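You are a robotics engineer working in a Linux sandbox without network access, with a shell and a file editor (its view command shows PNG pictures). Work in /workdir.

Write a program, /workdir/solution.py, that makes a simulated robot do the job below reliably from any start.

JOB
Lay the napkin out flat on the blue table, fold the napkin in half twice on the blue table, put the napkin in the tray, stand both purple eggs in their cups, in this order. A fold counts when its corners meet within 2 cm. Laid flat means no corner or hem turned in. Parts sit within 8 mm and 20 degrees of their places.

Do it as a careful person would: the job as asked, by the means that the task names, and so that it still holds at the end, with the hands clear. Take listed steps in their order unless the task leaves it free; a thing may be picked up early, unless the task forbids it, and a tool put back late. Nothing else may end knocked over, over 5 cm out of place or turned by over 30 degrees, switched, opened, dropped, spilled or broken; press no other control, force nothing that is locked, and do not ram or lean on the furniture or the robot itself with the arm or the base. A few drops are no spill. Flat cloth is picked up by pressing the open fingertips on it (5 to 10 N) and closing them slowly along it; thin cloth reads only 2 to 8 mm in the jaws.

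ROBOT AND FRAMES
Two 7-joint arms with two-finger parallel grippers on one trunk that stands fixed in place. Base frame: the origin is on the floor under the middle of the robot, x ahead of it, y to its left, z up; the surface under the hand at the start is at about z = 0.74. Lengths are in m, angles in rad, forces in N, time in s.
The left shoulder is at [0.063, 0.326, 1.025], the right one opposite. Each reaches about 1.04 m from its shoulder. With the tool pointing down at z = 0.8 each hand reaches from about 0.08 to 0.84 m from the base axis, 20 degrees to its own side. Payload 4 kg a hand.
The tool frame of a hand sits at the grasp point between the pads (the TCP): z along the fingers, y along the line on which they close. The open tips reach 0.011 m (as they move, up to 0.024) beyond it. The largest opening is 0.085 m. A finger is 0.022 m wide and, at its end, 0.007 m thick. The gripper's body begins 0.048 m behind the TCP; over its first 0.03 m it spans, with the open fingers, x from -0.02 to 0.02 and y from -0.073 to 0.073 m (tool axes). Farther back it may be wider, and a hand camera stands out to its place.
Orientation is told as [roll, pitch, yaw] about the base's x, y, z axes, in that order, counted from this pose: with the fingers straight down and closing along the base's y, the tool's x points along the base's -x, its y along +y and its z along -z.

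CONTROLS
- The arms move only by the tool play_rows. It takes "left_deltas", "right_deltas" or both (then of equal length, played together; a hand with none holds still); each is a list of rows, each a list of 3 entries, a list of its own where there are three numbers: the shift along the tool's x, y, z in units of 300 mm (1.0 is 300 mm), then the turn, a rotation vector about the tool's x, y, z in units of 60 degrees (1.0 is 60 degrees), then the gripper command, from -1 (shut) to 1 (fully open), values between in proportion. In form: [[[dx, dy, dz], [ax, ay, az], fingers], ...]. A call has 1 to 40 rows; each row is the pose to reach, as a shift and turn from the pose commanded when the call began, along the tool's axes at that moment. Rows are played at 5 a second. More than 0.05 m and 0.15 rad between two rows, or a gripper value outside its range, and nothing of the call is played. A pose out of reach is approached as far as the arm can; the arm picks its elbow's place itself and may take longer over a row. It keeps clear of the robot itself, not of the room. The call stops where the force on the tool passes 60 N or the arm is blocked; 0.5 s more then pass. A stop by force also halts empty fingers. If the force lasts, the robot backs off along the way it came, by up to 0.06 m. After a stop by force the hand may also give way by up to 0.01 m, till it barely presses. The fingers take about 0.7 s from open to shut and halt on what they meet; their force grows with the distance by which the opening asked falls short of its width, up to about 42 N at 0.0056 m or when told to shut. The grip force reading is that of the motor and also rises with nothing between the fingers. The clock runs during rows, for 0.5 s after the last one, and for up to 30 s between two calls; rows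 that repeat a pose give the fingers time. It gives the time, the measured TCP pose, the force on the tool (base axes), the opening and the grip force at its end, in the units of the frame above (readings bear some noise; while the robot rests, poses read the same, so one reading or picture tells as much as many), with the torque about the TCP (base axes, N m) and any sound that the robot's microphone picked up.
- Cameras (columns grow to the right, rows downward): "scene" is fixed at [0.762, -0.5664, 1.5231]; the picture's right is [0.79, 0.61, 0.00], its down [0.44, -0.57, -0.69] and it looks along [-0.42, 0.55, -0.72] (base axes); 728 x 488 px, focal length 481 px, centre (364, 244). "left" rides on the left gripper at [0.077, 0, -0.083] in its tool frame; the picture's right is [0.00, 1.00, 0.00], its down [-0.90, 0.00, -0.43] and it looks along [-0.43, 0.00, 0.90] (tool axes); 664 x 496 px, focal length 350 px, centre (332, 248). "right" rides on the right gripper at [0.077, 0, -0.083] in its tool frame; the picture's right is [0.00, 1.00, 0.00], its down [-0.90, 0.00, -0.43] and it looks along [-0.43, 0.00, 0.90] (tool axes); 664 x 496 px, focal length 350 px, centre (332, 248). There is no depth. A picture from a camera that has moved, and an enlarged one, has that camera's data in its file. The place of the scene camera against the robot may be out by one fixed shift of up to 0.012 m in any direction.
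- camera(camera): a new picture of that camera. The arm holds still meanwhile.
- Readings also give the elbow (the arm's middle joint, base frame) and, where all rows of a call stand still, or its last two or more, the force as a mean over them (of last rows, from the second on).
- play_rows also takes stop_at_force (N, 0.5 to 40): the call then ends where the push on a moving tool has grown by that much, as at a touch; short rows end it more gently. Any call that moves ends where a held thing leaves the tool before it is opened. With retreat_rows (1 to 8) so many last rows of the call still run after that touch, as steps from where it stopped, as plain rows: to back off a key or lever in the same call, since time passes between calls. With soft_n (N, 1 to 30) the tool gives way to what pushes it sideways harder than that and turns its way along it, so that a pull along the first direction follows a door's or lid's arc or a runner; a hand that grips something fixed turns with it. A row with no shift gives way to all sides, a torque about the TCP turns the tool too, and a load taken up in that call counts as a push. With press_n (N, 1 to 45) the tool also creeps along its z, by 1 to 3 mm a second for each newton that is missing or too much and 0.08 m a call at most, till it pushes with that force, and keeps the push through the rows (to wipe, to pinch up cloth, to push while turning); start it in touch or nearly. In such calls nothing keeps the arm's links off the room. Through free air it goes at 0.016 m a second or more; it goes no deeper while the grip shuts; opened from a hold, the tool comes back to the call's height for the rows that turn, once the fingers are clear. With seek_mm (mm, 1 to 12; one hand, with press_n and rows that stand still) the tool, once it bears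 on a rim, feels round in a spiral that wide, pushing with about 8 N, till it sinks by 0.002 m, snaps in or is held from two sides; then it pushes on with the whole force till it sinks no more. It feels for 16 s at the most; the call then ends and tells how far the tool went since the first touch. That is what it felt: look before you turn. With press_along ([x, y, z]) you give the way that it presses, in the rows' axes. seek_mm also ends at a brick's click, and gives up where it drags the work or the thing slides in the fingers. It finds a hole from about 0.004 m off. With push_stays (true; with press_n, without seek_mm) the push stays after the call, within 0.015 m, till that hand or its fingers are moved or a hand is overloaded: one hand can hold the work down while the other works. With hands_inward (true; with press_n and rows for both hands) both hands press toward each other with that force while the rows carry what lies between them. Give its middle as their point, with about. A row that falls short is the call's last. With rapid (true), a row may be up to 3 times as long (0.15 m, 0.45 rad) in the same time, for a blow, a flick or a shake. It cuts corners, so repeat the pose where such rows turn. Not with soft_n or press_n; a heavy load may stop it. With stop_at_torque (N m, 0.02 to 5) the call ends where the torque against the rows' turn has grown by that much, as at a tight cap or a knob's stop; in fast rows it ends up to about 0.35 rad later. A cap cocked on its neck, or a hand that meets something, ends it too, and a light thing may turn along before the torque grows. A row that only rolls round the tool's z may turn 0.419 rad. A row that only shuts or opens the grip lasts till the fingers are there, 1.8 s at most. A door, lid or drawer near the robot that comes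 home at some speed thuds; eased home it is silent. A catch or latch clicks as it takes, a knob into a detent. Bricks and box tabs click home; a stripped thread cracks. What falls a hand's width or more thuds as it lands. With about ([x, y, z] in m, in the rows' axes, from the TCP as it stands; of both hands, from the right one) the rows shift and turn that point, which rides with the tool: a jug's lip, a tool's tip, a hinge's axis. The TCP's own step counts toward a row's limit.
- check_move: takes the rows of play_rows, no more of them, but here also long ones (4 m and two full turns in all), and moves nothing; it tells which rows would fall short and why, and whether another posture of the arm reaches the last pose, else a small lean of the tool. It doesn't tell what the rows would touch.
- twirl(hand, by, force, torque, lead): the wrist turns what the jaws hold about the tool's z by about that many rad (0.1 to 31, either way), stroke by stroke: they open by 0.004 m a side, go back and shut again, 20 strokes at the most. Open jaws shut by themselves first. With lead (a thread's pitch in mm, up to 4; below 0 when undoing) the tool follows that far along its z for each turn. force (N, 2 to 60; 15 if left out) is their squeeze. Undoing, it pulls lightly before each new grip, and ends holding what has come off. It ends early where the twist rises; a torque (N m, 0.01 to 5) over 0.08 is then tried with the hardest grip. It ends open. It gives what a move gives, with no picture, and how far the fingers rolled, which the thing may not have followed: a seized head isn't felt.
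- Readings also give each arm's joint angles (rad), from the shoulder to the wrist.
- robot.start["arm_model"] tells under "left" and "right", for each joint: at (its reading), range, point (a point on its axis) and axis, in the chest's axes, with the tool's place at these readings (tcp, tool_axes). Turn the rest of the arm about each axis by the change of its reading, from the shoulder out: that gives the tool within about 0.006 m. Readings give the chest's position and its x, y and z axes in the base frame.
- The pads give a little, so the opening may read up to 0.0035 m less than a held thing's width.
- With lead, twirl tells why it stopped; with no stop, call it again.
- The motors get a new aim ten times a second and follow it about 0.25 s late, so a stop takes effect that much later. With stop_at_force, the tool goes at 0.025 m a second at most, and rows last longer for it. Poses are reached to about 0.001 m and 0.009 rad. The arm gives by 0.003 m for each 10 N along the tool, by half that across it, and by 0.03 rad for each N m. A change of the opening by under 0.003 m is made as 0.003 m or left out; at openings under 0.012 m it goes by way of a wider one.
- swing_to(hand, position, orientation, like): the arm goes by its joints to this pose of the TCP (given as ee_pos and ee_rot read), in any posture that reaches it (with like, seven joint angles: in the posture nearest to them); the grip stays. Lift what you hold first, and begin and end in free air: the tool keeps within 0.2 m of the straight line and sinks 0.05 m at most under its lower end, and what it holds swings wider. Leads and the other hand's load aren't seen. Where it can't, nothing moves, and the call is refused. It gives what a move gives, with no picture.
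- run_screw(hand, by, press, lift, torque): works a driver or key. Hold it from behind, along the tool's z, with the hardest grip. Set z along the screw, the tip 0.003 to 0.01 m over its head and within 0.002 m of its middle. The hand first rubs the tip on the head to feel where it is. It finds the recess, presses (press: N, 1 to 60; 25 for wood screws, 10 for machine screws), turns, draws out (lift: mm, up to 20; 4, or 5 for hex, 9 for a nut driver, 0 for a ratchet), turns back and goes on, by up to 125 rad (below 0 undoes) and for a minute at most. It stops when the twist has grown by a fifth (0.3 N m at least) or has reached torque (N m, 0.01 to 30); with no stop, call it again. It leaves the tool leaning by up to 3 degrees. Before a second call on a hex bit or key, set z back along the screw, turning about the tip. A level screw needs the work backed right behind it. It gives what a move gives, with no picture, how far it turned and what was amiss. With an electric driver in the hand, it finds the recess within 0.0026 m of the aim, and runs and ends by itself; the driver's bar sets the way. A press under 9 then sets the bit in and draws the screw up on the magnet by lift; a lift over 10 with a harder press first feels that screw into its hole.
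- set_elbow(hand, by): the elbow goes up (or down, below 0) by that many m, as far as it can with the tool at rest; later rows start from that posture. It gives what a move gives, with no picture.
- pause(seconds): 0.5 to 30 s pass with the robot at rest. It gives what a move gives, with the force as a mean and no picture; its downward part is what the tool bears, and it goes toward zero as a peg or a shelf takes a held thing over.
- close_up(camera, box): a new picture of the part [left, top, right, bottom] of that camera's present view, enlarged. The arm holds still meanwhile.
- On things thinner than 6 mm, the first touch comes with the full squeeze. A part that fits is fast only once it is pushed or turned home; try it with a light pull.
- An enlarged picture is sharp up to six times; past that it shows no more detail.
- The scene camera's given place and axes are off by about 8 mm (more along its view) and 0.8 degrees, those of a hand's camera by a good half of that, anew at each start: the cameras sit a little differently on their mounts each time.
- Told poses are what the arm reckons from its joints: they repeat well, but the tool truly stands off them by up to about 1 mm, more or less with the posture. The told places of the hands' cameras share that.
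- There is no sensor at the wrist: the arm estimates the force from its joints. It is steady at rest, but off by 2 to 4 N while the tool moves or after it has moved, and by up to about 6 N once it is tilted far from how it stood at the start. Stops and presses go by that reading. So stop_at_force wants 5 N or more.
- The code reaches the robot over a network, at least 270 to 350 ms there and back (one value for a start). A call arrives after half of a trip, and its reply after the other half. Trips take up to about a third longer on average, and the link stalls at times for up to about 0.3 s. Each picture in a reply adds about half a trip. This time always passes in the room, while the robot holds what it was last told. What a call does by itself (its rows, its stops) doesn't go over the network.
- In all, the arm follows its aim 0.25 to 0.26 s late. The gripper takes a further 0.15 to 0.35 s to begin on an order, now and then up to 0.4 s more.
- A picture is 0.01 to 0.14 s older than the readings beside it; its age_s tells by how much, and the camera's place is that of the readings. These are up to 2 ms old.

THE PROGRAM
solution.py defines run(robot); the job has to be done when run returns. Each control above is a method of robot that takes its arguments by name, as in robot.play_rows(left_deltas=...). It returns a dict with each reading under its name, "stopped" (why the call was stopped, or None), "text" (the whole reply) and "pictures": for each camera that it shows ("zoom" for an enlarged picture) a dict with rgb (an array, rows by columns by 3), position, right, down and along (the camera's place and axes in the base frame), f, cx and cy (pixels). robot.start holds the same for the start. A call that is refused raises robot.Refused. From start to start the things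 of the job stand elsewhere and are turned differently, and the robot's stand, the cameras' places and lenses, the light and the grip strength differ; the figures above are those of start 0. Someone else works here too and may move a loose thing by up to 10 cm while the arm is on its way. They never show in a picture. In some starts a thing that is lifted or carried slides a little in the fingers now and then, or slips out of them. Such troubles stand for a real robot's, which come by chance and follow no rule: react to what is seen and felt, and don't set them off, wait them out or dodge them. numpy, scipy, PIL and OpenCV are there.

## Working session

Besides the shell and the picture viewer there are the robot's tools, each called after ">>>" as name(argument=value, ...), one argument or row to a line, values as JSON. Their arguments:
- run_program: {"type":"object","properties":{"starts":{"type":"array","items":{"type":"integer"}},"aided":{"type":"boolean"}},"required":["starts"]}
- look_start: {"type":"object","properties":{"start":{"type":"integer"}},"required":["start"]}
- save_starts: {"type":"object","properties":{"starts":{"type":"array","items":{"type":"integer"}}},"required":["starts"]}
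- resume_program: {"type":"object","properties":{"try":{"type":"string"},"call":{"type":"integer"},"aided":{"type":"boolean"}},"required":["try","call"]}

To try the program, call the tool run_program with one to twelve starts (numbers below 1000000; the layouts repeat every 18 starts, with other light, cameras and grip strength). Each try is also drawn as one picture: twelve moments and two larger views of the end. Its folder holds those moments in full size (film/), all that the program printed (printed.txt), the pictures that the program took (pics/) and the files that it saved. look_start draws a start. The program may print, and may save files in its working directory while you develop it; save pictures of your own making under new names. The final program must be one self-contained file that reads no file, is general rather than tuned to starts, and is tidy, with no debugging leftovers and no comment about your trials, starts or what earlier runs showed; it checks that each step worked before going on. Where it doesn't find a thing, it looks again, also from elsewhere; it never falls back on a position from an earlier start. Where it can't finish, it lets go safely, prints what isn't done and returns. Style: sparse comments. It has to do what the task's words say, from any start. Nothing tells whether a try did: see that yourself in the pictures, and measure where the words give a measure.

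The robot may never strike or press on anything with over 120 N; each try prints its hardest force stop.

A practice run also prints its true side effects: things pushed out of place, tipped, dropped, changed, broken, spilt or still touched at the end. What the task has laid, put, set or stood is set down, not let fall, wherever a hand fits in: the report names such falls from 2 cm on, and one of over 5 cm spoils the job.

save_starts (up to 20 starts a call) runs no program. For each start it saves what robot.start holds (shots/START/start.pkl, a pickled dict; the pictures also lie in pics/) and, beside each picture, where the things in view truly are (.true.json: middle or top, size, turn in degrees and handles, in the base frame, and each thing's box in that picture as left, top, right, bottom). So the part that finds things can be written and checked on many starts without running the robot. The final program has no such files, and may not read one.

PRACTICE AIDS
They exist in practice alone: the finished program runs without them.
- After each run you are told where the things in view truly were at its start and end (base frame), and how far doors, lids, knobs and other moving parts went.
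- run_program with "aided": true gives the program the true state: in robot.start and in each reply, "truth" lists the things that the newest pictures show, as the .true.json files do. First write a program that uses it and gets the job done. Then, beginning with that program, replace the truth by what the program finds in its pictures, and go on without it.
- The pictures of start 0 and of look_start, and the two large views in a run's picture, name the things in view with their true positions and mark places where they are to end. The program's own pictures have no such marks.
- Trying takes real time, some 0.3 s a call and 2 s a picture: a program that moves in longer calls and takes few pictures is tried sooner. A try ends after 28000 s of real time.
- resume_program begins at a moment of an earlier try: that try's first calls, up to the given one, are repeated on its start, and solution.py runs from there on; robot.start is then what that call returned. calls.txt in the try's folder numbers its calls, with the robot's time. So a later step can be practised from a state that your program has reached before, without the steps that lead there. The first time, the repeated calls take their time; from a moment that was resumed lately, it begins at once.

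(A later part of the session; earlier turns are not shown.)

```bash
cd /workdir/dev; cat job.py
```

```text
class GiveUp(Exception):
    pass


Grip = namedtuple("Grip", "pose inward turn")
Hold = namedtuple("Hold", "p inward corner slant")
SIGN = {"left": 1, "right": -1}
OTHER = {"left": "right", "right": "left"}
CLOTH_Z = TABLE + 0.001
HELD = 0.0008
BITE = (-0.006, 0.037)
INSET = 0.03
SLANT = 1.0


def on_table(hand, p):
    """The pose within reach, leaning if it can so that both fingertips stay level."""
    level = in_reach(hand, p, heading(p.yaw))
    return grounded(level if level and np.linalg.norm(level.lean) < 0.8 else reachable(hand, p))


def awkward(p):
    """How ill the pose suits a pinch: by its lean, by uneven fingertips and by a low camera."""
    return (2 * max(np.linalg.norm(p.lean) - 0.3, 0) + 30 * max(abs(p.rot[2, 1]) - 0.07, 0)
            + 200 * max(0.05 - (p.rot @ EYE)[2], 0))


def grip_at(hand, point, inward, bite=BITE, then=None):
    """A pinch with the fingers that far inward of the point, and room in the wrist to face another way then."""
    tip = v3(point + inward * np.mean(bite), CLOTH_Z)
    turn = 0 if then is None else np.clip(wrap(angle(then) - angle(inward)), -1.7, 1.7)
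    p = on_table(hand, pose(tip, fit_yaw(hand, tip, angle(inward) - PI / 2, turn), bite[1] - bite[0]))
    return Grip(p.but(lean=p.lean - 0.04 * inward * (sum(bite) > 0)), inward, turn)


def room(poses):
    """The gap between the two hands, each taken as a few balls."""
    balls = [[(p.back(d).tip, r) for d, r in ((0.03, 0.035), (0.1, 0.055), (0.17, 0.05), (0.25, 0.06), (0.33, 0.07))]
             + [(p.tip + p.rot @ EYE, 0.04)] for p in poses.values()]
    return min(dist(p, q) - r - s for p, r in balls[0] for q, s in balls[1]) if len(balls) == 2 else 1


def outward(hand, hold, way):
    """Which way the held edge faces once the napkin is laid."""
    return heading(hold.slant) * (way, SIGN[hand])


def spread_grips(holds, way):
    return {h: grip_at(h, k.p, k.inward, then=-outward(h, k, way)) for h, k in holds.items()}


def hem_stretches(cloth):
    """Stretches of the outline, anticlockwise, that may be one hem: worth, length, and the holds at either end."""
    line, n = cloth.line, len(cloth.line)
    hull = cv2.convexHull(line.astype(np.float32))
    dents = np.array([cv2.pointPolygonTest(hull, p, True) for p in line.tolist()])

    def smooth(i, run):
        return -40 * dents.take(i + np.arange(run), mode="wrap").max()

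    def plain(i):
        return [Hold(*cloth.edge(line[i % n]), None, 0)]

    def by(k, lead, side):
        across = unit(lead + side)
        return [Hold(*cloth.edge(k.p + INSET * lead), k.p, 0), Hold(*cloth.edge(k.p + INSET * side), k.p, PI / 2),
                Hold(k.p + INSET * across, across, k.p, PI / 4)]

    corners = [k for k in cloth.points() if k.match > 0.6]
    for k in corners:
        i = cloth.index(k.p)
        yield 1.5 + smooth(i, 270), 0.23, by(k, k.a, k.b), plain(i + 270)
        yield 1.5 + smooth(i - 270, 270), 0.23, plain(i - 270), by(k, k.b, k.a)
        for m in corners:
            run = (cloth.index(m.p) - i) % n
            if abs(k.kind - m.kind) == 1 or 320 < run < 1100 * dist(k.p, m.p) < 400:
                yield 3 if 250 < run < 420 else 1.5, SIDE - 2 * INSET, by(k, k.a, k.b), by(m, m.b, m.a)
    if cloth.area > 0.8 * SIDE ** 2:
        frame = cloth.frame()
        for p, q in zip(frame, np.roll(frame, -1, 0)):
            ends = [[Hold(*cloth.edge(r), None, 0)] for r in (p + INSET * unit(q - p), q - INSET * unit(q - p))]
            yield 2.9 - 20 * (cloth.gap(p) + cloth.gap(q)), min(dist(ends[0][0].p, ends[1][0].p), SIDE - 2 * INSET), *ends
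    for i in range(0, n, 40):
        yield smooth(i, 240), 0.22, plain(i), plain(i + 240)


def best_holds(cloth, spent, clear):
    """Where the hands should take the napkin, how far apart to draw them, and whether to lay it along x or against it."""
    options = []
    for worth, span, firsts, seconds in hem_stretches(cloth):
        for first, second, way in itertools.product(firsts, seconds, (1, -1)):
            holds = dict(zip(HANDS, (second, first)[::way]))
            chord, (dx, dy) = dist(first.p, second.p), holds["left"].p - holds["right"].p
            if dy < (0.03 if dx < 0 else 0.1) or not all(cloth.true[cloth.index(k.p)] and clear(k.p) for k in holds.values()):
                continue
            poses = {h: g.pose for h, g in spread_grips(holds, way).items()}
            score = worth + 4 * chord - abs(dx) - 0.5 * (bool(first.slant) + bool(second.slant)) - sum(map(awkward, poses.values()))
            score -= 0.8 * sum(dist(holds["left"].p, p) + dist(holds["right"].p, q) < 0.1 for p, q in spent)
            if room(poses) > 0.01:
                options.append((score, holds, max(span - 0.005, min(chord, 0.26)) - 0.018 * (bool(first.slant) + bool(second.slant)), way))
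    return max(options, key=lambda option: option[0])[1:] if options else None


class Job:
    def __init__(self, robot):
        self.arms = Arms(robot)

    # Looking

    def survey(self):
        """Finds the tray and the cups, and from the cups how the hand cameras really sit."""
        A = self.arms
        first = A.robot.start["pictures"]["right"]
        A.swing("right", pose([0.45, -0.28, 1.02], PI, OPEN))
        A.swing("left", pose([0.45, 0.26, 1.02], PI, OPEN))
        for aim in ((0.48, -0.18), (0.58, -0.18), (0.38, -0.18), (0.48, -0.35), (0.48, 0.0)):
            A.travel({"right": aimed("right", v3(aim, RIM), 0.68, lean=(-0.3, 0))})
            wide = A.shot("right")
            tray = find_tray(wide)
            cups = tray and find_cups(wide, tray[0], 0.15)
            if cups is not None:
                break
        else:
            raise GiveUp("the tray with the cups was not found")
        for _ in range(3):
            views = []
            for hand in ("right", "left"):
                if hand == "left":
                    A.travel({"right": pose([0.4, cups[0, 1] - 0.4, 1.0], PI - 0.5, OPEN)})
                straight = angle(cups[0] - SHOULDER[hand][:2]) + PI
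                for far, turn, aside in ((0.45, 0, 0.13), (0.45, 0, -0.13), (0.4, 1.2, 0), (0.2, 1.2, 0), (0.2, -1.2, 0), (0.4, -1.2, 0)):
                    yaw = straight + turn
                    A.travel({hand: aimed(hand, v3(cups.mean(0) + aside * perp(heading(yaw)), CUP_TOP), far, yaw)})
                    pic = A.shot(hand)
                    seen = find_cups(pic, cups.mean(0), 0.04)
                    log("cups", hand, far, seen)  #D
                    if seen is not None:
                        views.append((hand, pic, seen))
            A.travel({"left": pose([0.45, cups[0, 1] + 0.4, 1.05], PI, OPEN)})
            if all(sum(v[0] == h for v in views) >= 4 for h in HANDS):
                mount, cups, misfit = calibrate(views)
                log("calib", A.reply["time"], mount["left"], mount["right"], cups, float(misfit))  #D
                if misfit < 5:
                    break
        else:
            raise GiveUp("the hand cameras could not be checked on the cups")
        A.mount, self.cups = mount, cups
        self.tray, self.tray_way = find_tray(corrected(wide, mount["right"])) or tray
        log("tray", self.tray, self.tray_way)  #D
        self.edge = self.tray[0] - 0.195
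        self.site = np.array([max(self.edge + 0.04, 0.31) + SIDE / 2, self.tray[1] + 0.38])

    def over_tray(self, xy, margin):
        off = xy - self.tray
        return (abs(off @ self.tray_way) < TRAY[0] / 2 + margin) & (abs(off @ perp(self.tray_way)) < TRAY[1] / 2 + margin)

    def cloth_in(self, pic, lo, hi, near=None):
        plan = Plan(pic, lo, hi, CLOTH_Z)
        x, y = plan.grid.transpose(2, 0, 1)
        return find_cloth(plan, ~self.over_tray(plan.grid, 0.016) & (x > self.edge + 0.005) & (y < self.tray[1] + 0.735), near)

    def rest(self, hand):
        y = self.site[1] + (0.35 if hand == "left" else -0.42)
        return pose([0.42, y, 1.0], fit_yaw(hand, [0.42, y], PI, 0, 2 * PI), OPEN)

    def overview(self, aim=None, hand="left", busy=False):
        """The whole napkin from above; with busy, the other hand stays where it is."""
        A = self.arms
        aim, cloth = self.site if aim is None else aim, None
        for elsewhere in ((0.15, 0), (0, 0.2), (0, -0.2), (-0.1, 0)):
            goals = {hand: aimed(hand, v3(aim, TABLE), 0.66, lean=(-0.3, 0))}
            A.travel(goals if busy else {**goals, OTHER[hand]: self.rest(OTHER[hand])})
            cloth = self.cloth_in(A.shot(hand), aim - 0.35, aim + 0.35)
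            report("overview", A, cloth)  #D
            if cloth and (cloth.whole or busy or dist(cloth.middle, aim) < 0.03):
                break
            aim = cloth.middle if cloth else self.site + elsewhere
        if not cloth:
            raise GiveUp("the napkin was not found")
        return cloth

    def close_looks(self, grips, points):
        """The napkin round each point, seen from just over the grip there."""
        A = self.arms
        views = {h: aimed(h, v3(p, TABLE), 0.21, grips[h].pose.yaw, grips[h].pose.lean) for h, p in points.items()}
        if room(views) < 0.01:
            views = {h: g.pose.back(0.12).but(width=OPEN) for h, g in grips.items()}
        A.travel(views)
        return {h: self.cloth_in(A.shot(h), p - 0.09, p + 0.09, p) for h, p in points.items()}

    def confirmed(self, holds, grips):
        """The holds as they look from close by, or None if the napkin is no longer there."""
        fresh = {}
        for h, cloth in self.close_looks(grips, {h: k.p + 0.01 * k.inward for h, k in holds.items()}).items():
            k = holds[h]
            if not cloth or cloth.gap(k.p if k.corner is None else k.corner) > 0.025:
                return None
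            same = [c.p - k.corner for c in cloth.points() if k.corner is not None and dist(c.p, k.corner) < 0.02 and c.match > 0.6]
            p = k.p + sum(same[:1])
            fresh[h] = k._replace(p=p if k.slant else cloth.edge(p)[0])
        return fresh

    # Handling cloth

    def pinch(self, grips, tries, thick=(HELD, 0.02)):
        """Presses the open fingertips down and shuts them; tells whether all hold cloth.

        Each try says how much deeper the inner finger goes, and how far the outer one does the closing alone."""
        A = self.arms
        todo = grips
        for k, (deeper, sweep) in enumerate(tries):
            poses = {h: g.pose.moved(v3(g.inward) * deeper / 2).but(width=g.pose.width + deeper) for h, g in todo.items()}
            if k:
                self.stroke({h: -tries[k - 1][1] * g.inward for h, g in todo.items()}, max(p.width for p in poses.values()))
            if not A.travel({h: p.back(0.04) for h, p in poses.items()}, ({h: p.back(0.005) for h, p in poses.items()}, 0.03), height=0.78):
                return False
            now = dict(A.at)
            A.play([{h: now[h].but(width=now[h].width * f).moved(v3(g.inward) * sweep * now[h].width / 2 * (1 - f)) for h, g in todo.items()}
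                    for f in (1, 1, 1, 1, 1, 0.87, 0.74, 0.61, 0.48, 0.35, 0, 0, 0)], press_n=7)
            log("  pinch", A.reply["time"], [(h, np.round(A.at[h].lean, 2).tolist(), round(A.at[h].yaw, 2), A.width(h)) for h in todo])  #D
            todo = {h: g for h, g in grips.items() if not thick[0] < A.width(h) < thick[1]}
            if not todo:
                return True
        return False

    def holding(self, hands=HANDS):
        return all(HELD < self.arms.width(h) < 0.02 for h in hands)

    def carry(self, *legs, **kw):
        """Goes through the legs, also after one hand has lost the cloth; tells whether all hands still hold it."""
        A = self.arms
        hands = list(legs[0][0])
        rows = A.route(*legs)
        for _ in range(4):
            if A.play(rows, **kw) or "left the tool" not in (A.reply["stopped"] or ""):
                break
            log("  lost", [A.width(h) for h in hands])  #D
            if all(A.width(h) < HELD for h in hands):
                break
            i = min(range(len(rows)), key=lambda i: dist(rows[i][hands[0]].tip, A.at[hands[0]].tip))
            rows = between(A.at, rows[i]) + rows[i + 1:]
        return not A.reply["stopped"] and self.holding(hands)

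    def let_go(self, hands=HANDS, width=0.05):
        A = self.arms
        if any(A.at[h].tip[2] > 0.78 and self.holding([h]) for h in hands):
            A.go(({h: reachable(h, A.at[h].but(tip=v3(A.at[h].tip, 0.765))) for h in hands}, 0.025))
        now = {h: A.at[h].but(width=max(width, A.at[h].width)) for h in hands}
        A.play([now] * 3 + between(now, {h: p.back(0.06) for h, p in now.items()}, 0.025))

    def stroke(self, ways, width=OPEN, in_turn=False):
        """Presses the shut fingers down and opens them: one stays, the other strokes the cloth the given way."""
        now = dict(self.arms.at)
        parts = {h: np.clip((np.arange(14 + 11 * in_turn) - 3 - 11 * in_turn * k) / 9, 0, 1) for k, h in enumerate(ways)}
        self.arms.play([{h: now[h].but(width=width * f).moved(v3(ways[h]) * width / 2 * f) for h, f in zip(ways, row)}
                        for row in zip(*parts.values())], press_n=6)

    def sweep(self, starts, way):
        """Sets the fingers down shut at the starts and sweeps from there, with the moving finger a little raised."""
        A = self.arms
        starts = {h: p.but(lean=p.lean - 0.03 * way) for h, p in starts.items()}
        A.go(({h: A.at[h].but(tip=v3(A.at[h].tip, TABLE + 0.045)) for h in starts}, 0.02),
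             ({h: p.moved(0.04 * UP) for h, p in starts.items()}, 0.02, 5), (starts, 0.015))
        self.stroke({h: way for h in starts})
        self.let_go()

    # Laying flat

    def spread(self, holds, grips, span, way, turn_over):
        """Hangs the napkin from both hands and lays it down, trailing, along x or against it."""
        A = self.arms
        forward = -way if turn_over else way
        end = self.site[0] + forward * (SIDE / 2 - BITE[1])

        def at(back, z):
            row = {h: pose([end - forward * back, self.site[1] + SIGN[h] * span / 2, z], g.pose.yaw + g.turn, 0) for h, g in grips.items()}
            return {h: on_table(h, p) if z < 0.8 else reachable(h, p) for h, p in row.items()}

        while room(at(0.25, 1.13)) < 0.01:
            span += 0.01
        top = at(0.39, 1.085)
        lift = [({h: reachable(h, A.at[h].moved(0.06 * UP)) for h in HANDS}, 0.02), (at(0.25, 1.13), 0.04), (top, 0.02), (top, 1, 5)]
        lay = [(at(0.37, 1.07), 0.025), (at(0.27, 1.035), 0.025), (at(0.025, 0.765), 0.025), (at(0, TABLE + 0.004), 0.012)]
        held = self.carry(*lift, *lay)
        if held and turn_over:
            A.play([{h: A.at[h].but(width=OPEN) for h in HANDS}] * 3)
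            self.sweep(at(0.03, TABLE + 0.004), np.array([forward, 0]))
        elif held:
            self.stroke({h: outward(h, k, way) for h, k in holds.items()}, 0.06)
        log("  laid", A.reply["time"], way, span, held, turn_over)  #D

    def at_corners(self, cloth):
        """For each pair of opposite corners, the ways inward and a function for poses on them."""
        frame = cloth.frame()
        first = min(range(4), key=lambda i: frame[i] @ (1, -1))
        for pair in ((first, first + 2), (first - 1, first + 1)):
            corners = {h: frame[i % 4] for h, i in zip(HANDS, pair)}
            inward = {h: unit(cloth.middle - p) for h, p in corners.items()}
            yield inward, lambda within, z: {h: on_table(h, pose(v3(p + inward[h] * within, TABLE + z), fit_yaw(h, p, angle(inward[h]) + PI / 2), 0))
                                             for h, p in corners.items()}

    def stroke_corners(self, cloth):
        for inward, at in self.at_corners(cloth):
            self.arms.travel(at(0.092, 0.04), (at(0.092, 0.004), 0.015), height=0.79)
            self.stroke({h: -way for h, way in inward.items()}, in_turn=True)
            self.let_go()

    def press_corners(self, cloth):
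        A = self.arms
        for _, at in self.at_corners(cloth):
            A.travel(at(0.065, 0.03), (at(0.045, 0.007), 0.012), (at(0.014, 0.004), 0.008), height=0.79)
            A.play([dict(A.at)] * 5, press_n=6)
            A.go({h: A.at[h].back(0.05) for h in HANDS})

    def flatten(self):
        """Gives the four corners of the napkin once it lies flat."""
        A = self.arms
        aim, spent, turn_over = self.site + (0.06, 0), [], False
        for _ in range(12):
            cloth = self.overview(aim)
            aim, stroked = None, cloth.flat(0.88, 0.3, 0.042, 0.045)
            if stroked:
                self.stroke_corners(cloth)
                TAG[0] = "stroked"  #D
                cloth = self.overview()
            if cloth.flat(0.93, 0.325, 0.016, 0.018):
                self.press_corners(cloth)
                TAG[0] = "pressed"  #D
                cloth = self.overview()
                if cloth.flat(0.965, 0.338, 0.0105, 0.012):
                    return cloth.frame()
            choice = best_holds(cloth, spent, lambda p: not self.over_tray(p, 0.03))
            if not choice:
                raise GiveUp("no hold")
            holds, span, way = choice
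            # What the strokes have not opened is tucked under.
            turn_over = stroked and not turn_over and not any(k.slant for k in holds.values()) and max(map(cloth.gap, cloth.frame())) > 0.0105
            TAG[0] = f"w{way}" + "T" * int(turn_over)  #D
            log("CYCLE", TAG[0], span, *[x for k in holds.values() for x in (k.p, "-CDS"[(k.corner is not None) + round(k.slant / (PI / 4))])])  #D
            spent.append([k.p for k in holds.values()])
            holds = self.confirmed(holds, spread_grips(holds, way))
            if holds:
                grips = spread_grips(holds, way)
                if self.pinch(grips, [(0, 1), (0.02, 0), (0.035, 0)]):
                    self.spread(holds, grips, span, way, turn_over)
                    spent = [[A.at[h].tip[:2] for h in HANDS]]
                self.let_go()
        raise GiveUp("the napkin would not lie flat")

    # Folding

    def fold_once(self, square):
        """Lifts the napkin by its middle line, so that it hangs doubled, and lays it down aslant."""
        A = self.arms
        left = max(range(4), key=lambda i: square[i][1] + square[i - 1][1])
        grips = {}
        for h, i in (("left", left), ("right", left - 2)):
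            hem, along = (square[i] + square[i - 1]) / 2, unit(square[i] - square[i - 1])
            grips[h] = grip_at(h, hem + 0.018 * perp(along), along, (-0.025, 0.025), heading(angle(along) + SLANT))
        if not self.pinch(grips, [(0, 0), (0.006, 0)], (HELD, 0.005)):
            return self.let_go()
        ends = [A.at[h].tip[:2] for h in HANDS]
        start, span, first = np.mean(ends, 0), dist(*ends) - 0.002, angle(ends[0] - ends[1])
        turn = PI / 2 + SLANT - first
        goal = self.site + (0.02, -0.02) - heading(SLANT) * SIDE / 4

        def at(middle, z, part=1.0):
            row = {h: pose(v3(middle + SIGN[h] * span / 2 * heading(first + turn * part), TABLE + z), g.pose.yaw + turn * part, 0) for h, g in grips.items()}
            return {h: grounded(reachable(h, p)) for h, p in row.items()}

        def ahead(d, z):
            return at(goal + heading(SLANT) * d, z)

        over = goal + heading(SLANT) * 0.23
        lift = [(at(start, 0.19, 0), 0.025), *[(at(start + (over - start) * t, 0.19, t), 0.025) for t in (0.25, 0.5, 0.75, 1)], (at(over, 0.19), 1, 5)]
        self.carry(*lift, *[(ahead(d, z), 0.018) for d, z in ((0.22, 0.165), (0.15, 0.135), (0.03, 0.025))], (ahead(0, 0.01), 0.012))
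        self.let_go(width=0.025)

    def fold_twice(self, cloth):
        """Turns the far end of the doubled napkin over onto its near end."""
        A = self.arms
        f = cloth.frame()
        i = min(range(4), key=lambda i: (f[i] + f[i - 1]) @ (-1, 1) + 10 * (dist(f[i], f[i - 1]) > 0.25))
        ends, goals = {"left": f[i], "right": f[i - 1]}, {"left": f[i - 3], "right": f[i - 2]}
        along = unit(goals["left"] - ends["left"])
        across = -perp(along)
        inset = {"left": 0.028, "right": 0.016}
        lean = {"left": 0.08, "right": 0.36}
        REF[:] = goals["left"], along, across  #D
        corners("start", A)  #D

        def at(h, p, z, width=0.0, tilt=0.0):
            tip = v3(p - SIGN[h] * across * inset[h], TABLE + z)
            q = grounded(reachable(h, pose(tip, fit_yaw(h, p, angle(across) + PI, 0, 2 * PI), width, SIGN[h] * across * lean[h])))
            return q.but(lean=q.lean - along * tilt)

        def over(t, z):
            shift = 0.006 * across - 2 * 0.037 * along
            return {h: at(h, ends[h] + along * 0.038 + (goals[h] - ends[h] + shift) * t, z) for h in HANDS}

        grips = {h: Grip(at(h, ends[h] + along * 0.0165, 0.001, 0.043, 0.05), along, 0) for h in HANDS}
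        if not self.pinch(grips, [(0, 1)], (0.0022, 0.006)):
            self.stroke({h: -along for h in HANDS}, 0.06)
            return self.let_go()
        arc = [(over(t, z), 0.025) for t, z in ((0.08, 0.04), (0.25, 0.09), (0.5, 0.11), (0.75, 0.085), (0.9, 0.045))]
        self.carry(*arc, (over(1, 0.01), 0.015))
        corners("carried", A, True)  #D
        A.play([{h: A.at[h].but(width=OPEN) for h in HANDS}] * 3)
        corners("opened", A, True)  #D
        self.sweep({h: at(h, goals[h] - along * 0.06, 0.004) for h in HANDS}, along)
        corners("swept", A, True)  #D
        return -along
```

```bash
cd /workdir/dev; cat vis.py
```

```text
def project(pic, pts):
    d = np.asarray(pts, float) - pic["position"]
    w = np.maximum(d @ pic["along"], 1e-6)
    return np.stack([d @ pic["right"] / w * pic["f"] + pic["cx"] - 0.5,
                     d @ pic["down"] / w * pic["f"] + pic["cy"] - 0.5], -1)


def onto(pic, uv, z):
    u, v = (np.asarray(uv, float) + 0.5 - [pic["cx"], pic["cy"]]).T / pic["f"]
    ray = np.multiply.outer(u, pic["right"]) + np.multiply.outer(v, pic["down"]) + pic["along"]
    return pic["position"][:2] + ray[..., :2] * (z - pic["position"][2]) / ray[..., 2:]


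def corrected(pic, mount):
    told = np.stack([pic["right"], pic["down"], pic["along"]], 1)
    right, down, along = (told @ Rot.from_rotvec(mount[:3]).as_matrix()).T
    return dict(pic, position=pic["position"] + told @ mount[3:], right=right, down=down, along=along)


class Plan:
    """A hand camera's picture laid onto a level plane; rows run along x, columns along y."""

    def __init__(self, pic, lo, hi, z, res=0.001):
        self.lo, self.res = np.array(lo, float), res
        self.grid = np.stack(np.meshgrid(np.arange(lo[0], hi[0], res), np.arange(lo[1], hi[1], res), indexing="ij"), -1)
        u, v = project(pic, np.insert(self.grid, 2, z, -1)).astype(np.float32).transpose(2, 0, 1)
        self.rgb = cv2.remap(pic["rgb"], u, v, cv2.INTER_LINEAR).astype(np.float32)
        rows, cols = pic["rgb"].shape[:2]
        fingers = np.interp(abs(u - pic["cx"]) / pic["f"], *FINGERS) if pic.get("open", True) else 0.05
        self.seen = (u > 0) & (v > 0) & (u < cols - 1) & (v < rows - 1) & ((v - pic["cy"]) / pic["f"] < fingers)
        r, _, b = cv2.GaussianBlur(self.rgb, (0, 0), 0.7).transpose(2, 0, 1)
        self.warm = (r - b) / (r + b + 8)

    def xy(self, rc):
        return self.lo + np.asarray(rc, float) * self.res

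    def at(self, img, xy):
        rc = ((np.asarray(xy) - self.lo) / self.res).astype(np.float32).reshape(1, -1, 2)
        return cv2.remap(img.astype(np.float32), rc[..., 1], rc[..., 0], cv2.INTER_LINEAR).reshape(np.shape(xy)[:-1])

    def disc(self, across):
        n = int(across / self.res) | 1
        return cv2.getStructuringElement(cv2.MORPH_ELLIPSE, (n, n))

    def opened(self, mask, across):
        return cv2.morphologyEx(mask.astype(np.uint8), cv2.MORPH_OPEN, self.disc(across)) > 0

    def blobs(self, mask, least):
        n, labels, stats, _ = cv2.connectedComponentsWithStats(mask.astype(np.uint8))
        return [labels == i for i in sorted(range(1, n), key=lambda i: -stats[i, 4]) if stats[i, 4] * self.res ** 2 > least]


def find_tray(pic):
    """Middle of the tray and the direction of its long side."""
    plan = Plan(pic, (0.1, -0.6), (0.9, 0.3), RIM, 0.002)
    wood = plan.seen & (plan.warm > 0.15) & (plan.rgb[..., 0] > plan.rgb[..., 1])
    for blob in plan.blobs(plan.opened(wood, 0.03), 0.04):
        box = cv2.boxPoints(cv2.minAreaRect(plan.grid[blob].astype(np.float32))).astype(float)
        short, long = sorted((box[1] - box[0], box[2] - box[1]), key=np.linalg.norm)
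        if dist([np.linalg.norm(long), np.linalg.norm(short)], TRAY) < 0.03:
            return box.mean(0), unit(long) * np.sign(long[0])
    return None


def find_rims(pic, near, within):
    """Middles of what look like cups' rims, the plainest first."""
    plan = Plan(pic, near - within - 0.07, near + within + 0.07, CUP_TOP)
    blue = np.log(cv2.GaussianBlur(plan.rgb[..., 2], (0, 0), 0.8) + 10)

    def ring(way, r):
        return np.roll(blue, tuple(np.rint(-way * r / plan.res).astype(int)), (0, 1))

    def exact(middle):
        radii = CUP_R + np.arange(-0.003, 0.003, 0.0001)
        ridge = sum(w * plan.at(blue, middle + WAYS[:, None] * (radii + d)[:, None]) for w, d in ((2, 0), (-1, 0.003), (-1, -0.003)))
        rim = middle + WAYS * radii[ridge.argmax(1), None]
        return optimize.least_squares(lambda c: np.linalg.norm(rim - c[:2], axis=1) - c[2], [*middle, CUP_R],
                                      loss="soft_l1", f_scale=0.0003).x[:2]

    score = sum(np.clip(ring(w, CUP_R) - np.maximum(ring(w, CUP_R - 0.004), ring(w, CUP_R + 0.004)), -0.05, 0.1) for w in WAYS) / 32
    score[cv2.erode(plan.seen.astype(np.uint8), plan.disc(0.056), borderValue=0) == 0] = 0
    peaks = np.argwhere((score == ndimage.maximum_filter(score, 15)) & (score > 0.015))
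    return [exact(plan.xy(p)) for p in sorted(peaks, key=lambda p: -score[tuple(p)])[:6]]


def find_cups(pic, near, within, eggs=()):
    """Middles of the two cups, the left one first; a cup may be hidden under one of the eggs."""
    places = find_rims(pic, near, within) + [egg[:2] for egg in eggs]
    pairs = (np.array([p, q]) for i, p in enumerate(places) for q in places[:i] if abs(dist(p, q) - CUP_GAP) < 0.006)
    return next((pair[np.argsort(-pair[:, 1])] for pair in pairs), None)


def calibrate(views):
    """Mount errors of the hand cameras from views (hand, picture, the cups in it); also the cups and the misfit."""
    pixels = [project(pic, np.insert(cups, 2, CUP_TOP, 1)) for _, pic, cups in views]

    def misfit(x):
        mount, cups = dict(zip(HANDS, x[:12].reshape(2, 6))), x[12:].reshape(2, 2)
        off = [onto(corrected(pic, mount[h]), uv, CUP_TOP) - cups for (h, pic, _), uv in zip(views, pixels)]
        return np.concatenate([np.ravel([(d.mean(0) / 0.001, (d[0] - d[1]) / 0.0004) for d in off]),
                               x[:12] / np.tile([0.015] * 3 + [0.008] * 3, 2)])

    fit = optimize.least_squares(misfit, np.r_[np.zeros(12), views[-1][2].ravel()], loss="soft_l1", x_scale=0.01)
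    return dict(zip(HANDS, fit.x[:12].reshape(2, 6))), fit.x[12:].reshape(2, 2), abs(fit.fun[:-12]).max()


def fit_line(pts):
    middle = pts.mean(0)
    _, s, axes = np.linalg.svd(pts - middle, full_matrices=False)
    return middle, axes[0], s[1] / math.sqrt(len(pts))


Corner = namedtuple("Corner", "p a b kind match")


class Cloth:
    """The napkin's outline in a plan, anticlockwise, a point to the millimetre."""

    def __init__(self, plan, mask, known):
        self.plan, self.mask = plan, mask
        self.area = mask.sum() * plan.res ** 2
        self.middle = plan.grid[mask].mean(0)
        line = max(cv2.findContours(mask.astype(np.uint8), cv2.RETR_EXTERNAL, cv2.CHAIN_APPROX_NONE)[0], key=len)
        line = ndimage.gaussian_filter1d(plan.xy(line[:, 0, ::-1]), 1.0, axis=0, mode="wrap")
        line = np.vstack([line, line[:1]])
        run = np.r_[0, np.cumsum(np.linalg.norm(np.diff(line, axis=0), axis=1))]
        line = np.stack([np.interp(np.arange(0, run[-1], 0.001), run, k) for k in line.T], -1)
        self.line = line if cross(line, np.roll(line, -1, 0)).sum() > 0 else line[::-1]
        self.true = plan.at(cv2.erode(known.astype(np.uint8), plan.disc(0.008), borderValue=0), self.line) > 0.99
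        self.whole = self.true.mean() > 0.995

    def index(self, p):
        return int(np.linalg.norm(self.line - p, axis=1).argmin())

    def gap(self, p):
        return dist(self.line[self.index(p)], p)

    def edge(self, p):
        """The place on the outline nearest to p, and the way inward from it."""
        part = self.line.take(self.index(p) + np.arange(-13, 14), axis=0, mode="wrap")
        return part.mean(0), perp(unit(part[-8:].mean(0) - part[:8].mean(0)))

    def weave(self, p, a, b, n):
        """How well n by n checks start at this corner, and how many of its two hem stripes are yellow."""
        g = (np.arange(3 * n) + 0.5) / 3
        best = (-1, 0)
        for scale in (0.92, 1.0, 1.1):
            v = self.plan.at(self.plan.warm, p + scale * CHECK * (g[:, None, None] * a + g[:, None] * b))
            for i, j in ((0, 0), (0, 1), (1, 0), (1, 1)):
                model = np.array([0, 0.33, 1])[((g.astype(int) + i) % 2)[:, None] + (g.astype(int) + j) % 2]
                best = max(best, (float(unit((v - v.mean()).ravel()) @ unit((model - model.mean()).ravel())), i + j))
        return best

    def points(self):
        """The outline's pointed places, the likeliest true corners first."""
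        c, n = self.line, len(self.line)
        a, b = np.roll(c, -14, 0) - c, np.roll(c, 14, 0) - c
        turn = np.arctan2(cross(a, b), (a * b).sum(1)) % (2 * PI)
        found = []
        for i in np.flatnonzero((turn == ndimage.minimum_filter1d(turn, 21, mode="wrap")) & (turn < 2.3)):
            sides = [(i + s * np.arange(3, 26)) % n for s in (1, -1)]
            (m, a, bend_a), (k, b, bend_b) = (fit_line(c[s]) for s in sides)
            a, b = a * np.sign(a @ (m - c[i])), b * np.sign(b @ (k - c[i]))
            if cross(a, b) > 0.5 and self.true[sides].all():
                p = m + a * cross(k - m, b) / cross(a, b)
                (small, kind), (large, same) = self.weave(p, a, b, 2), self.weave(p, a, b, 3)
                self.raw = getattr(self, "raw", []) + [(p, kind, small, large * (kind == same), a @ b, max(bend_a, bend_b), dist(p, c[i]))]  #D
                faults = 0.6 * max(abs(a @ b) - 0.2, 0) + 200 * max(bend_a, bend_b, 0.0006) - 0.12 + 60 * max(dist(p, c[i]) - 0.003, 0)
                found.append(Corner(p, a, b, kind, 0.7 * small + 0.3 * large * (kind == same) - faults))
        return sorted(found, key=lambda k: -k.match)

    def frame(self):
        """The four corners of the outline's straight sides, anticlockwise."""
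        box = cv2.boxPoints(cv2.minAreaRect(self.line.astype(np.float32))).astype(float)
        box = box if cross(box[1] - box[0], box[2] - box[1]) > 0 else box[::-1]
        sides = []
        for p, q in zip(box, np.roll(box, -1, 0)):
            along, depth = (self.line - p) @ unit(q - p), (self.line - p) @ perp(unit(q - p))
            part = self.line[(along > 0.03) & (along < dist(p, q) - 0.03) & (depth < 0.05)]
            for _ in range(3):
                middle, way, _ = fit_line(part)
                part = part[(part - middle) @ perp(way) * np.sign(way @ (q - p)) < 0.005]
            sides.append((middle, way))
        return np.array([m + a * cross(k - m, b) / cross(a, b) for (m, a), (k, b) in zip(sides, sides[-1:] + sides)])

    def flat(self, share, side, blunt, dent):
        """Whether it shows that share of a square, with no shorter side, no blunter corner and no deeper dent."""
        if self.area < share * SIDE ** 2:
            return False
        frame = self.frame()
        sides = np.roll(frame, -1, 0) - frame
        within = np.min([(self.line - p) @ perp(unit(s)) for p, s in zip(frame, sides)], 0)
        log("  square", float(self.area / SIDE ** 2), float(np.linalg.norm(sides, axis=1).min()), [round(1000 * self.gap(p)) for p in frame], float(within.max()))  #D
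        return np.linalg.norm(sides, axis=1).min() > side and max(map(self.gap, frame)) < blunt and within.max() < dent


def find_cloth(plan, known, near=None):
    """The checked cloth among the warm-coloured patches of the known part of the plan."""
    known = known & plan.seen
    if known.mean() < 0.1:
        return None
    table = np.percentile(plan.warm[known], 10)
    checks = abs(plan.warm - cv2.blur(plan.warm, plan.disc(0.03).shape)) > 0.08
    yellow = (plan.rgb[..., 1] > 1.4 * plan.rgb[..., 2]) & (plan.rgb[..., 0] > plan.rgb[..., 1])
    blobs = plan.blobs(plan.opened(known & (plan.warm > table + 0.17), 0.003), 0.001)
    blobs = [b for b in blobs if checks[b].mean() > 0.2 and yellow[b].mean() > 0.08]
    if near is not None:
        blobs.sort(key=lambda b: np.linalg.norm(plan.grid[b] - near, axis=1).min())
    return Cloth(plan, ndimage.binary_fill_holes(blobs[0]), known) if blobs else None


Egg = namedtuple("Egg", "middle axis")


def find_eggs(pic, z=CUP_TOP):
    """For each egg its rough middle, taken to be that high, and its outline as the normals of planes that touch it."""
    r, g, b = cv2.GaussianBlur(pic["rgb"].astype(np.float32), (0, 0), 1.0).transpose(2, 0, 1)
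    purple = cv2.morphologyEx((np.minimum(r, b) > 1.1 * g + 2).astype(np.uint8), cv2.MORPH_OPEN, np.ones((5, 5)))
    for line in cv2.findContours(purple, cv2.RETR_EXTERNAL, cv2.CHAIN_APPROX_NONE)[0]:
        extent = ((line[:, 0] + 0.5 - [pic["cx"], pic["cy"]]) @ WAYS.T).max(0) + 0.3
        normals = np.c_[WAYS, -extent / pic["f"]] @ np.array([pic["right"], pic["down"], pic["along"]])
        normals /= np.linalg.norm(normals, axis=1, keepdims=True)
        ray = np.linalg.lstsq(normals, np.full(len(WAYS), -0.023), rcond=None)[0]
        scale = (z - pic["position"][2]) / ray[2]
        if 0.7 < scale < 1.35:
            yield pic["position"] + ray * scale, normals[normals[:, 2] > -0.25]


def fit_egg(views, near):
    """The egg, its axis toward the pointed end, that fits the views (camera's place, outline); None if none does."""
    if len(views) < 2:
        return None
    normals, offsets = np.vstack([n for _, n in views]), np.concatenate([n @ (eye - near) for eye, n in views])

    def misfit(x):
        u = normals @ unit(x[3:])
        bulge = np.sqrt(EGG_R ** 2 * (1 - u * u) + (EGG_L * u) ** 2) - EGG_POINT * u * (1 - u * u)
        return np.r_[normals @ x[:3] + 1000 * (bulge - offsets), np.linalg.norm(x[3:]) - 1]

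    fits = [optimize.least_squares(misfit, [0, 0, 0, *axis], loss="soft_l1", f_scale=0.3)
            for axis in (UP, *map(v3, WAYS[::8]), *(unit(v3(way, 1)) for way in WAYS[4::8]))]
    best = min(fits, key=lambda fit: (fit.x[5] < -0.4, fit.cost))
    axis = unit(best.x[3:])
    log("  fit", len(views), near + best.x[:3] / 1000, axis, float(np.median(abs(best.fun))))  #D
    return Egg(near + best.x[:3] / 1000, axis) if np.median(abs(best.fun)) < 1 else None
```

```bash
cd /workdir/dev; cat job2.py; cat dbg.py m2.py; cut -c1-300 ids.py; cat fl.sh lg.sh dv.py
```

```text
    # The tray

    def look_at_tray(self):
        """The napkin as it shows in the tray, if it does; finds the tray anew."""
        A = self.arms
        for aside in ((0, 0), (0.1, 0), (0, 0.1), (0, -0.1)):
            A.travel({"right": aimed("right", v3(self.tray + aside, RIM), 0.62, lean=(-0.25, 0)), "left": self.rest("left")})
            pic = A.shot("right")
            tray = find_tray(pic)
            log("tray", tray)  #D
            if tray:
                self.tray, self.tray_way = tray
                return pic
        raise GiveUp("the tray was not found")

    def into_tray(self, cloth, facing):
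        """Pinches the middle of the last crease, and draws the napkin over the rim and into the tray."""
        A = self.arms
        f = cloth.frame()
        i = min(range(4), key=lambda i: perp(unit(f[i] - f[i - 1])) @ facing)
        inward = perp(unit(f[i] - f[i - 1]))
        crease = (f[i] + f[i - 1]) / 2
        behind = perp(self.tray_way)
        grip = grip_at("right", crease, inward, (-0.007, 0.043), behind)
        if not self.pinch({"right": grip}, [(0, 1), (0.006, 1)], (0.002, 0.012)):
            return self.let_go(["right"])
        lead = dist(crease, f.mean(0)) - 0.022

        def at(back, z):
            return {"right": reachable("right", pose(v3(self.tray + back * behind, z), grip.pose.yaw + grip.turn, 0))}

        self.carry(({"right": A.at["right"].moved(0.02 * UP)}, 0.012), (at(0.21, 0.765), 0.012, 12), (at(0.16, 0.795), 0.015), (at(0.06, 0.795), 0.015),
                   (at(0.03 - lead, 0.762), 0.015), (at(-lead, 0.753), 0.01))
        self.let_go(["right"], 0.06)

    # Eggs

    def egg_scene(self):
        """Rough places of both eggs, and points on the stand and on the tray's rim."""
        A = self.arms
        A.straighten("right")
        eggs = []
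        for aside in ((0.08, -0.13), (0.2, -0.13), (-0.05, -0.13), (0.08, 0.2)):
            aim = self.tray + aside
            A.travel({"right": aimed("right", v3(aim, TABLE), 0.68, lean=(-0.3, 0)), "left": self.rest("left")}, height=0.88)
            pic = A.shot("right")
            if aside == (0.08, -0.13):
                self.tray, self.tray_way = find_tray(pic) or (self.tray, self.tray_way)
                plan = Plan(pic, aim - 0.35, aim + 0.35, TABLE + 0.008, 0.003)
            eggs += [p for p, _ in find_eggs(pic) if all(dist(p, q) > 0.03 for q in eggs)]
            if len(eggs) >= 2:
                break
        r, g, b = plan.rgb.transpose(2, 0, 1)
        stand = plan.opened(g > 1.35 * np.maximum(r, b), 0.012)
        rim = self.over_tray(plan.grid, 0.002) & ~self.over_tray(plan.grid, -0.008)
        return eggs, [np.insert(plan.grid[stand], 2, TABLE + 0.015, 1), np.insert(plan.grid[rim], 2, RIM, 1)]

    def egg_view(self, near):
        pic = self.arms.shot("right")
        return [(pic["position"], outline) for p, outline in find_eggs(pic, near[2]) if dist(p, near) < 0.025][:1]

    def egg_views(self, near):
        """The egg's outlines from two sides and from above."""
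        across = perp(unit((near - SHOULDER["right"])[:2]))
        views = []
        for lean in (0.5, -0.5, 0):
            self.arms.travel({"right": aimed("right", near, 0.26, lean=lean * across - (0.1, 0))}, height=0.86)
            views += self.egg_view(near)
        return views

    def look_at_cups(self):
        A = self.arms
        for far, within in ((0.3, 0.04), (0.55, 0.15), (0.3, 0.04)):
            near = self.cups.mean(0)
            A.travel({"right": aimed("right", v3(near, CUP_TOP), far, lean=(-0.18, 0))}, height=0.88)
            pic = A.shot("right")
            eggs = [next((cup for cup in self.cups if dist(cup, p[:2]) < 0.009), p) for p, _ in find_eggs(pic)]
            cups = find_cups(pic, near, within, eggs)
            log("cups", cups)  #D
            if cups is not None:
                self.cups = cups
                if dist(cups.mean(0), near) < 0.02 and within < 0.1:
                    return
        raise GiveUp("the cups were not found")

    def move_egg(self, egg, views, cup, tops, others):
        """Takes the egg to the cup in the best way that the arm can do; tells whether there was one."""
        A = self.arms
        rims = [np.insert(c + 0.0235 * WAYS, 2, CUP_TOP, 1) for c in self.cups]
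        domes = [np.insert(p[:2] + r * WAYS, 2, SEAT + z, 1) for p in others for r, z in ((0.021, 0.008), (0.016, 0.02), (0.011, 0.026), (0.005, 0.028))]
        relief = Relief(np.vstack(tops + rims + domes))
        options = [(worth - sum(dist(grip.wrist, p.wrist) < 0.02 and abs(grip.yaw - p.yaw) < 0.3 for p in self.tried) - 2 * (z > 0.85), grip, end, z)
                   for worth, grip, end in ways_to_cup(egg, cup, relief) for z in (0.804, 0.855)]
        options.sort(key=lambda option: -option[0])
        for worth, grip, end, z in options[:40] + options[40::25]:
            across = [{"right": p.but(tip=v3(p.tip, z), width=EGG_SHUT)} for p in (grip, end)]
            path = [row["right"] for row in between(*across, 0.015)]
            if (all(ease(p, relief) > 0 for p in [grip.back(0.04), grip.back(0.08), *path, end.back(0.04), end.back(0.08)])
                    and (z > 0.85 or all(dist(p.tip[:2], q[:2]) > 0.052 for p in path for q in others))):
                approach = A.way_to({"right": grip.back(0.08)}, 0.88)
                log("  try", round(worth, 2), grip.tip, grip.yaw, grip.lean, end.tip, end.yaw, end.lean, z)  #D
                if A.can(*approach, {"right": grip}, *across, {"right": end}):
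                    break
        else:
            return False
        self.tried.append(grip)
        A.go(*approach)
        last = self.egg_view(egg.middle)
        seen = last and fit_egg(views + last, egg.middle)
        if not seen or dist(seen.middle, egg.middle) > 0.003 or seen.axis @ egg.axis < 0.95:
            return True
        if A.go(({"right": grip}, 0.02), stop_at_force=12):
            A.play([{"right": grip.but(width=w)} for w in (0.052, 0.045, EGG_SHUT, EGG_SHUT)])
            log("  grip", A.reply["time"], A.width("right"), A.reply["right_grasp_force"], A.reply["right_joint angles"])  #D
            if A.width("right") > EGG_SHUT + 0.002 and A.go((across[0], 0.012), (across[1], 0.02), (across[1], 1, 2)):
                A.go(({"right": end}, 0.01), stop_at_force=12)
                log("  set", A.reply["time"], A.width("right"), A.force("right"), A.reply["right_joint angles"])  #D
            elif A.width("right") > EGG_SHUT + 0.002:
                A.go((across[0], 0.02), ({"right": grip.but(width=EGG_SHUT)}, 0.012))
            A.play([{"right": A.at["right"].but(width=w)} for w in [0.046] * 8 + [0.052] * 4 + [EGG_OPEN] * 3])
        A.go(({"right": A.at["right"].back(0.08)}, 0.02))
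        return True

    def stand_eggs(self):
        self.tried = []
        for _ in range(12):
            places, tops = self.egg_scene()
            self.look_at_cups()
            cup_of = [next((k for k in (0, 1) if dist(p[:2], self.cups[k]) < 0.02), None) for p in places]
            log("EGGS", self.arms.reply["time"], np.array(places), cup_of, egg_truth(self.arms))  #D
            standing = 0
            for i in sorted(range(len(places)), key=lambda i: (cup_of[i] is None, dist(places[i][:2], self.tray))):
                views = self.egg_views(places[i])
                egg = fit_egg(views, places[i])
                if egg and cup_of[i] is not None and egg.axis[2] > 0.975 and egg.middle[2] < SEAT + 0.004:
                    standing += 1
                elif egg:
                    cup = self.cups[cup_of[i] if cup_of[i] is not None else int(0 in cup_of)]
                    if self.move_egg(egg, views, cup, tops, [p for p in places if p is not places[i]]):
                        break
            if standing == 2:
                return
        raise GiveUp("the eggs would not both stand in their cups")


VAR, SID = {}, [0]
RES = "0"


def report(tag, A, cloth, k=None):
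    T = nap(A.seen)
    c = np.array(T["own_corners"]) if T else np.zeros((4, 3))
    out = []
    for q in (cloth.points() if cloth else []):
        j = int(np.argmin(np.linalg.norm(c[:, :2] - q.p, axis=1)))
        if (q.match > 0.55 or dist(c[j, :2], q.p) < 0.008) and (k is None or dist(k.p, q.p) < 0.03):
            d = np.round((q.p - c[j, :2]) * 1000).astype(int)
            out.append(f"c{j}k{q.kind}:{q.match:.2f}({d[0]},{d[1]})")
    if tag == "close":
        return log("  close", *out)
    log(tag, A.reply["time"], T and T["lies_open"], "top", T and T["top_z"], [round(dist(c[i], c[i - 1]) * 1000) for i in range(4)], "z", np.round((c[:, 2] - TABLE) * 1000).astype(int),
        cloth and f"area {cloth.area / SIDE ** 2:.3f} {'' if cloth.whole else 'CUT'}", *out)


def run(robot):
    import traceback, pickle
    SID[0] = IDS[min(IDS, key=lambda k: abs(k - robot.start.get("left_ee_pos", [0])[0]))]
    try:
        main(robot)
    except Exception:
        log("CRASH", traceback.format_exc())
    pickle.dump(DUMP, open("dump.pkl", "wb"))


def gaps(tag, A):
    T = nap(A.seen)
    if T:
        c = np.array(T["own_corners"])
        log(tag, A.reply["time"], "open", T["lies_open"], "top", T["top_z"], "z", np.round((c[:, 2] - TABLE) * 1000).astype(int),
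            "d01,12,23,30,02,13", [round(dist(c[i], c[j]) * 1000) for i, j in ((0, 1), (1, 2), (2, 3), (3, 0), (0, 2), (1, 3))], np.round((c[2] - c[1])[:2] * 1000).astype(int), np.round((c[3] - c[0])[:2] * 1000).astype(int))


REF = []


def corners(tag, A, shoot=False, cam="left"):
    if shoot:
        TAG[0] = tag
        A.shot(cam)
    T = nap(A.seen)
    if T:
        c = np.array(T["own_corners"])
        q = np.stack([(c[:, :2] - REF[0]) @ REF[1], (c[:, :2] - REF[0]) @ REF[2], c[:, 2] - TABLE], 1)
        log("  @" + tag, str(np.round(q * 1000).astype(int).tolist()).replace(" ", ""), round(1000 * max(dist(p, q) for p in c for q in c)),
            round(1000 * max(dist(p[:2], q[:2]) for p in c for q in c)), [A.width(h) for h in HANDS if A.width(h) < 0.02])


def egg_truth(A):
    return [(t["centre"], t["yaw"], t["tilt"]) for t in A.seen.get("truth", []) if t["name"] == "purple egg"]


def main(robot):
    J = Job(robot); A = J.arms
    quick(J, SID[0])
    J.fold_once(J.flatten())
    for _ in range(3):
        TAG[0] = "fold1"
        cloth = J.overview()
        gaps("FOLD1", A)
        facing = J.fold_twice(cloth) if 0.45 < cloth.area / SIDE ** 2 < 0.6 else None
        if facing is not None:
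            break
    else:
        return
    J.look_at_tray()
    TAG[0] = "fold2"
    cloth = J.overview()
    gaps("FOLD2", A)
    J.into_tray(cloth, facing)
    TAG[0] = "tray"
    J.look_at_tray()
    gaps("TRAY", A)
    log("PLACE", np.array(nap(A.seen)["centre"][:2]) - TRAYS[SID[0]], J.tray - TRAYS[SID[0]])
IDS = {0.4801: 0, 0.4424: 1, 0.5073: 2, 0.5342: 3, 0.4969: 4, 0.4972: 5, 0.4214: 6, 0.4389: 7, 0.5307: 8, 0.4503: 9, 0.4653: 10, 0.4111: 11, 0.504: 12, 0.476: 13, 0.4333: 14, 0.5033: 15, 0.448: 16, 0.5254: 17}
MOUNTS = {16: [[-0.0023, 0.0028, -0.0056, 0.0017, -0.0, 0.0003], [-0.0009, 0.0122, -0.0006, -0.0002, -0.0009, -0.004], [0.5248, -0.2465], [0.5248, -0.3147]], 9: [[-0.0007, 0.003, 0.0081, -0.0008, 0.0048, -0.004], [-0.0009, -0.0013, -0.0076, -0.0028, -0.0, -0.0014], [0.5249, -0.0452], [0.5249, -0.113
TRAYS = [(.452,-.18),(.452,-.23),(.402,-.23),(.552,-.13),(.502,-.23),(.452,-.13),(.502,-.23),(.502,-.23),(.502,-.28),(.402,-.08),(.402,-.13),(.502,-.18),(.402,-.18),(.502,-.18),(.402,-.23),(.552,-.08),(.402,-.28),(.552,-.23)]


def quick(J, sid, swing=True):
    A = J.arms
    if sid not in MOUNTS:
        return J.survey()
    m = MOUNTS[sid]
    A.mount, J.cups = {"left": np.array(m[0]), "right": np.array(m[1])}, np.array(m[2:])
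    J.tray, J.tray_way, J.edge = np.array(TRAYS[sid]), np.array([1.0, 0]), TRAYS[sid][0] - 0.195
    J.site = np.array([max(J.edge + 0.04, 0.31) + SIDE / 2, J.tray[1] + 0.38])
    if swing:
        A.swing("right", pose([0.45, -0.28, 1.02], PI, OPEN))
        A.swing("left", pose([0.45, 0.26, 1.02], PI, OPEN))
#!/bin/bash
# per run: cycle tags, then the log from the last flat look on
for r in "$@"; do echo "== $(basename $r) $(grep CYCLE $r/log.txt | awk '{printf "%s ",$2}')"; n=$(grep -n "square" $r/log.txt | tail -1 | cut -d: -f1); tail -n +${n:-1} $r/log.txt | grep -E "${P:-FOLD|TRAY|PLACE|pinch|!|lost|CRASH|GiveUp}" | sed -E "s/ top [0-9.]+//; s/^  +/ /; s/d01,12,23,30,02,13 //; s/\[-?[0-9.]+, -?[0-9.]+\], [0-9.]+, (0\.[0-9]+\))/\1/g; s/, /,/g; s/'//g" | cut -c1-150; done
#!/bin/bash
# compact log view: lg.sh "grep pattern" runs...
p=$1; shift
for r in "$@"; do echo "== $r"; grep -E "$p" $r/log.txt | sed -E 's/ top [0-9.]+//; s/area //; s/overview/ov/; s/^  +/ /' | cut -c1-${W:-150}; done
import pickle, json, glob, os, sys
from PIL import Image
_d=os.path.dirname(os.path.abspath(__file__))
exec(open(_d+'/core.py').read()); exec(open(_d+'/vis.py').read())
def pics(run):
    D=pickle.load(open(f'{run}/dump.pkl','rb')); fs=sorted(glob.glob(f'{run}/pics/*_zoom.png'))
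    if len(fs)!=len(D): fs=fs[-len(D):]
    for d,f in zip(D,fs):
        p={k:(np.array(v) if isinstance(v,list) else v) for k,v in json.load(open(f[:-3]+'json')).items()}
        p['open']=d['open']; d['file']=f; d['pic']=corrected(p,d['mount']); d['nap']=nap({'truth':d['truth'] or []})
        d['name']=os.path.basename(run.rstrip('/')).replace('start','s')+f" t{d['time']:.0f}"
        yield d
def rgb(d):
    d['pic']['rgb']=np.array(Image.open(d['file']).convert('RGB')); return d['pic']
def tile(d,span,px,centre=None,marks=True):
    pic=rgb(d); T=d['nap']
    c=np.array(centre if centre is not None else T['centre'][:2] if T else onto(pic,[332,248],TABLE))
    pl=Plan(pic,c-span/2,c+span/2+span/px,0.741,span/px); im=np.ascontiguousarray(pl.rgb[:px,:px][::-1,::-1].clip(0,255).astype('u1'))
    if T and marks:
        for j,q in enumerate(T['own_corners']):
            rc=(np.array(q[:2])-pl.lo)/pl.res; P=(int(px-1-rc[1]),int(px-1-rc[0]))
            cv2.circle(im,P,2,(255,0,0),-1); cv2.putText(im,f"{j}",(P[0]+3,P[1]),0,0.4,(255,0,0),1)
    cv2.putText(im,d['name']+(f" {T['lies_open']}" if T else '')+' '+d['tag'],(2,11),0,0.4,(255,255,255),1)
    return im
def sheet(tiles,cols,out='/workdir/w/m.png'):
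    tiles=list(tiles)
    while len(tiles)%cols: tiles.append(tiles[0]*0)
    Image.fromarray(np.vstack([np.hstack(tiles[i:i+cols]) for i in range(0,len(tiles),cols)])).save(out)
def high(d): return d['pic']['position'][2]>1.2 and d['time']>73
if __name__=='__main__':
    cols,span,px=int(sys.argv[1]),float(sys.argv[2]),int(sys.argv[3]); cond=sys.argv[4]
    sheet([tile(d,span,px) for r in sys.argv[5:] for d in pics(r) if eval(cond,globals(),dict(d=d,t=d['time'],tag=d['tag']))][:60],cols)
```

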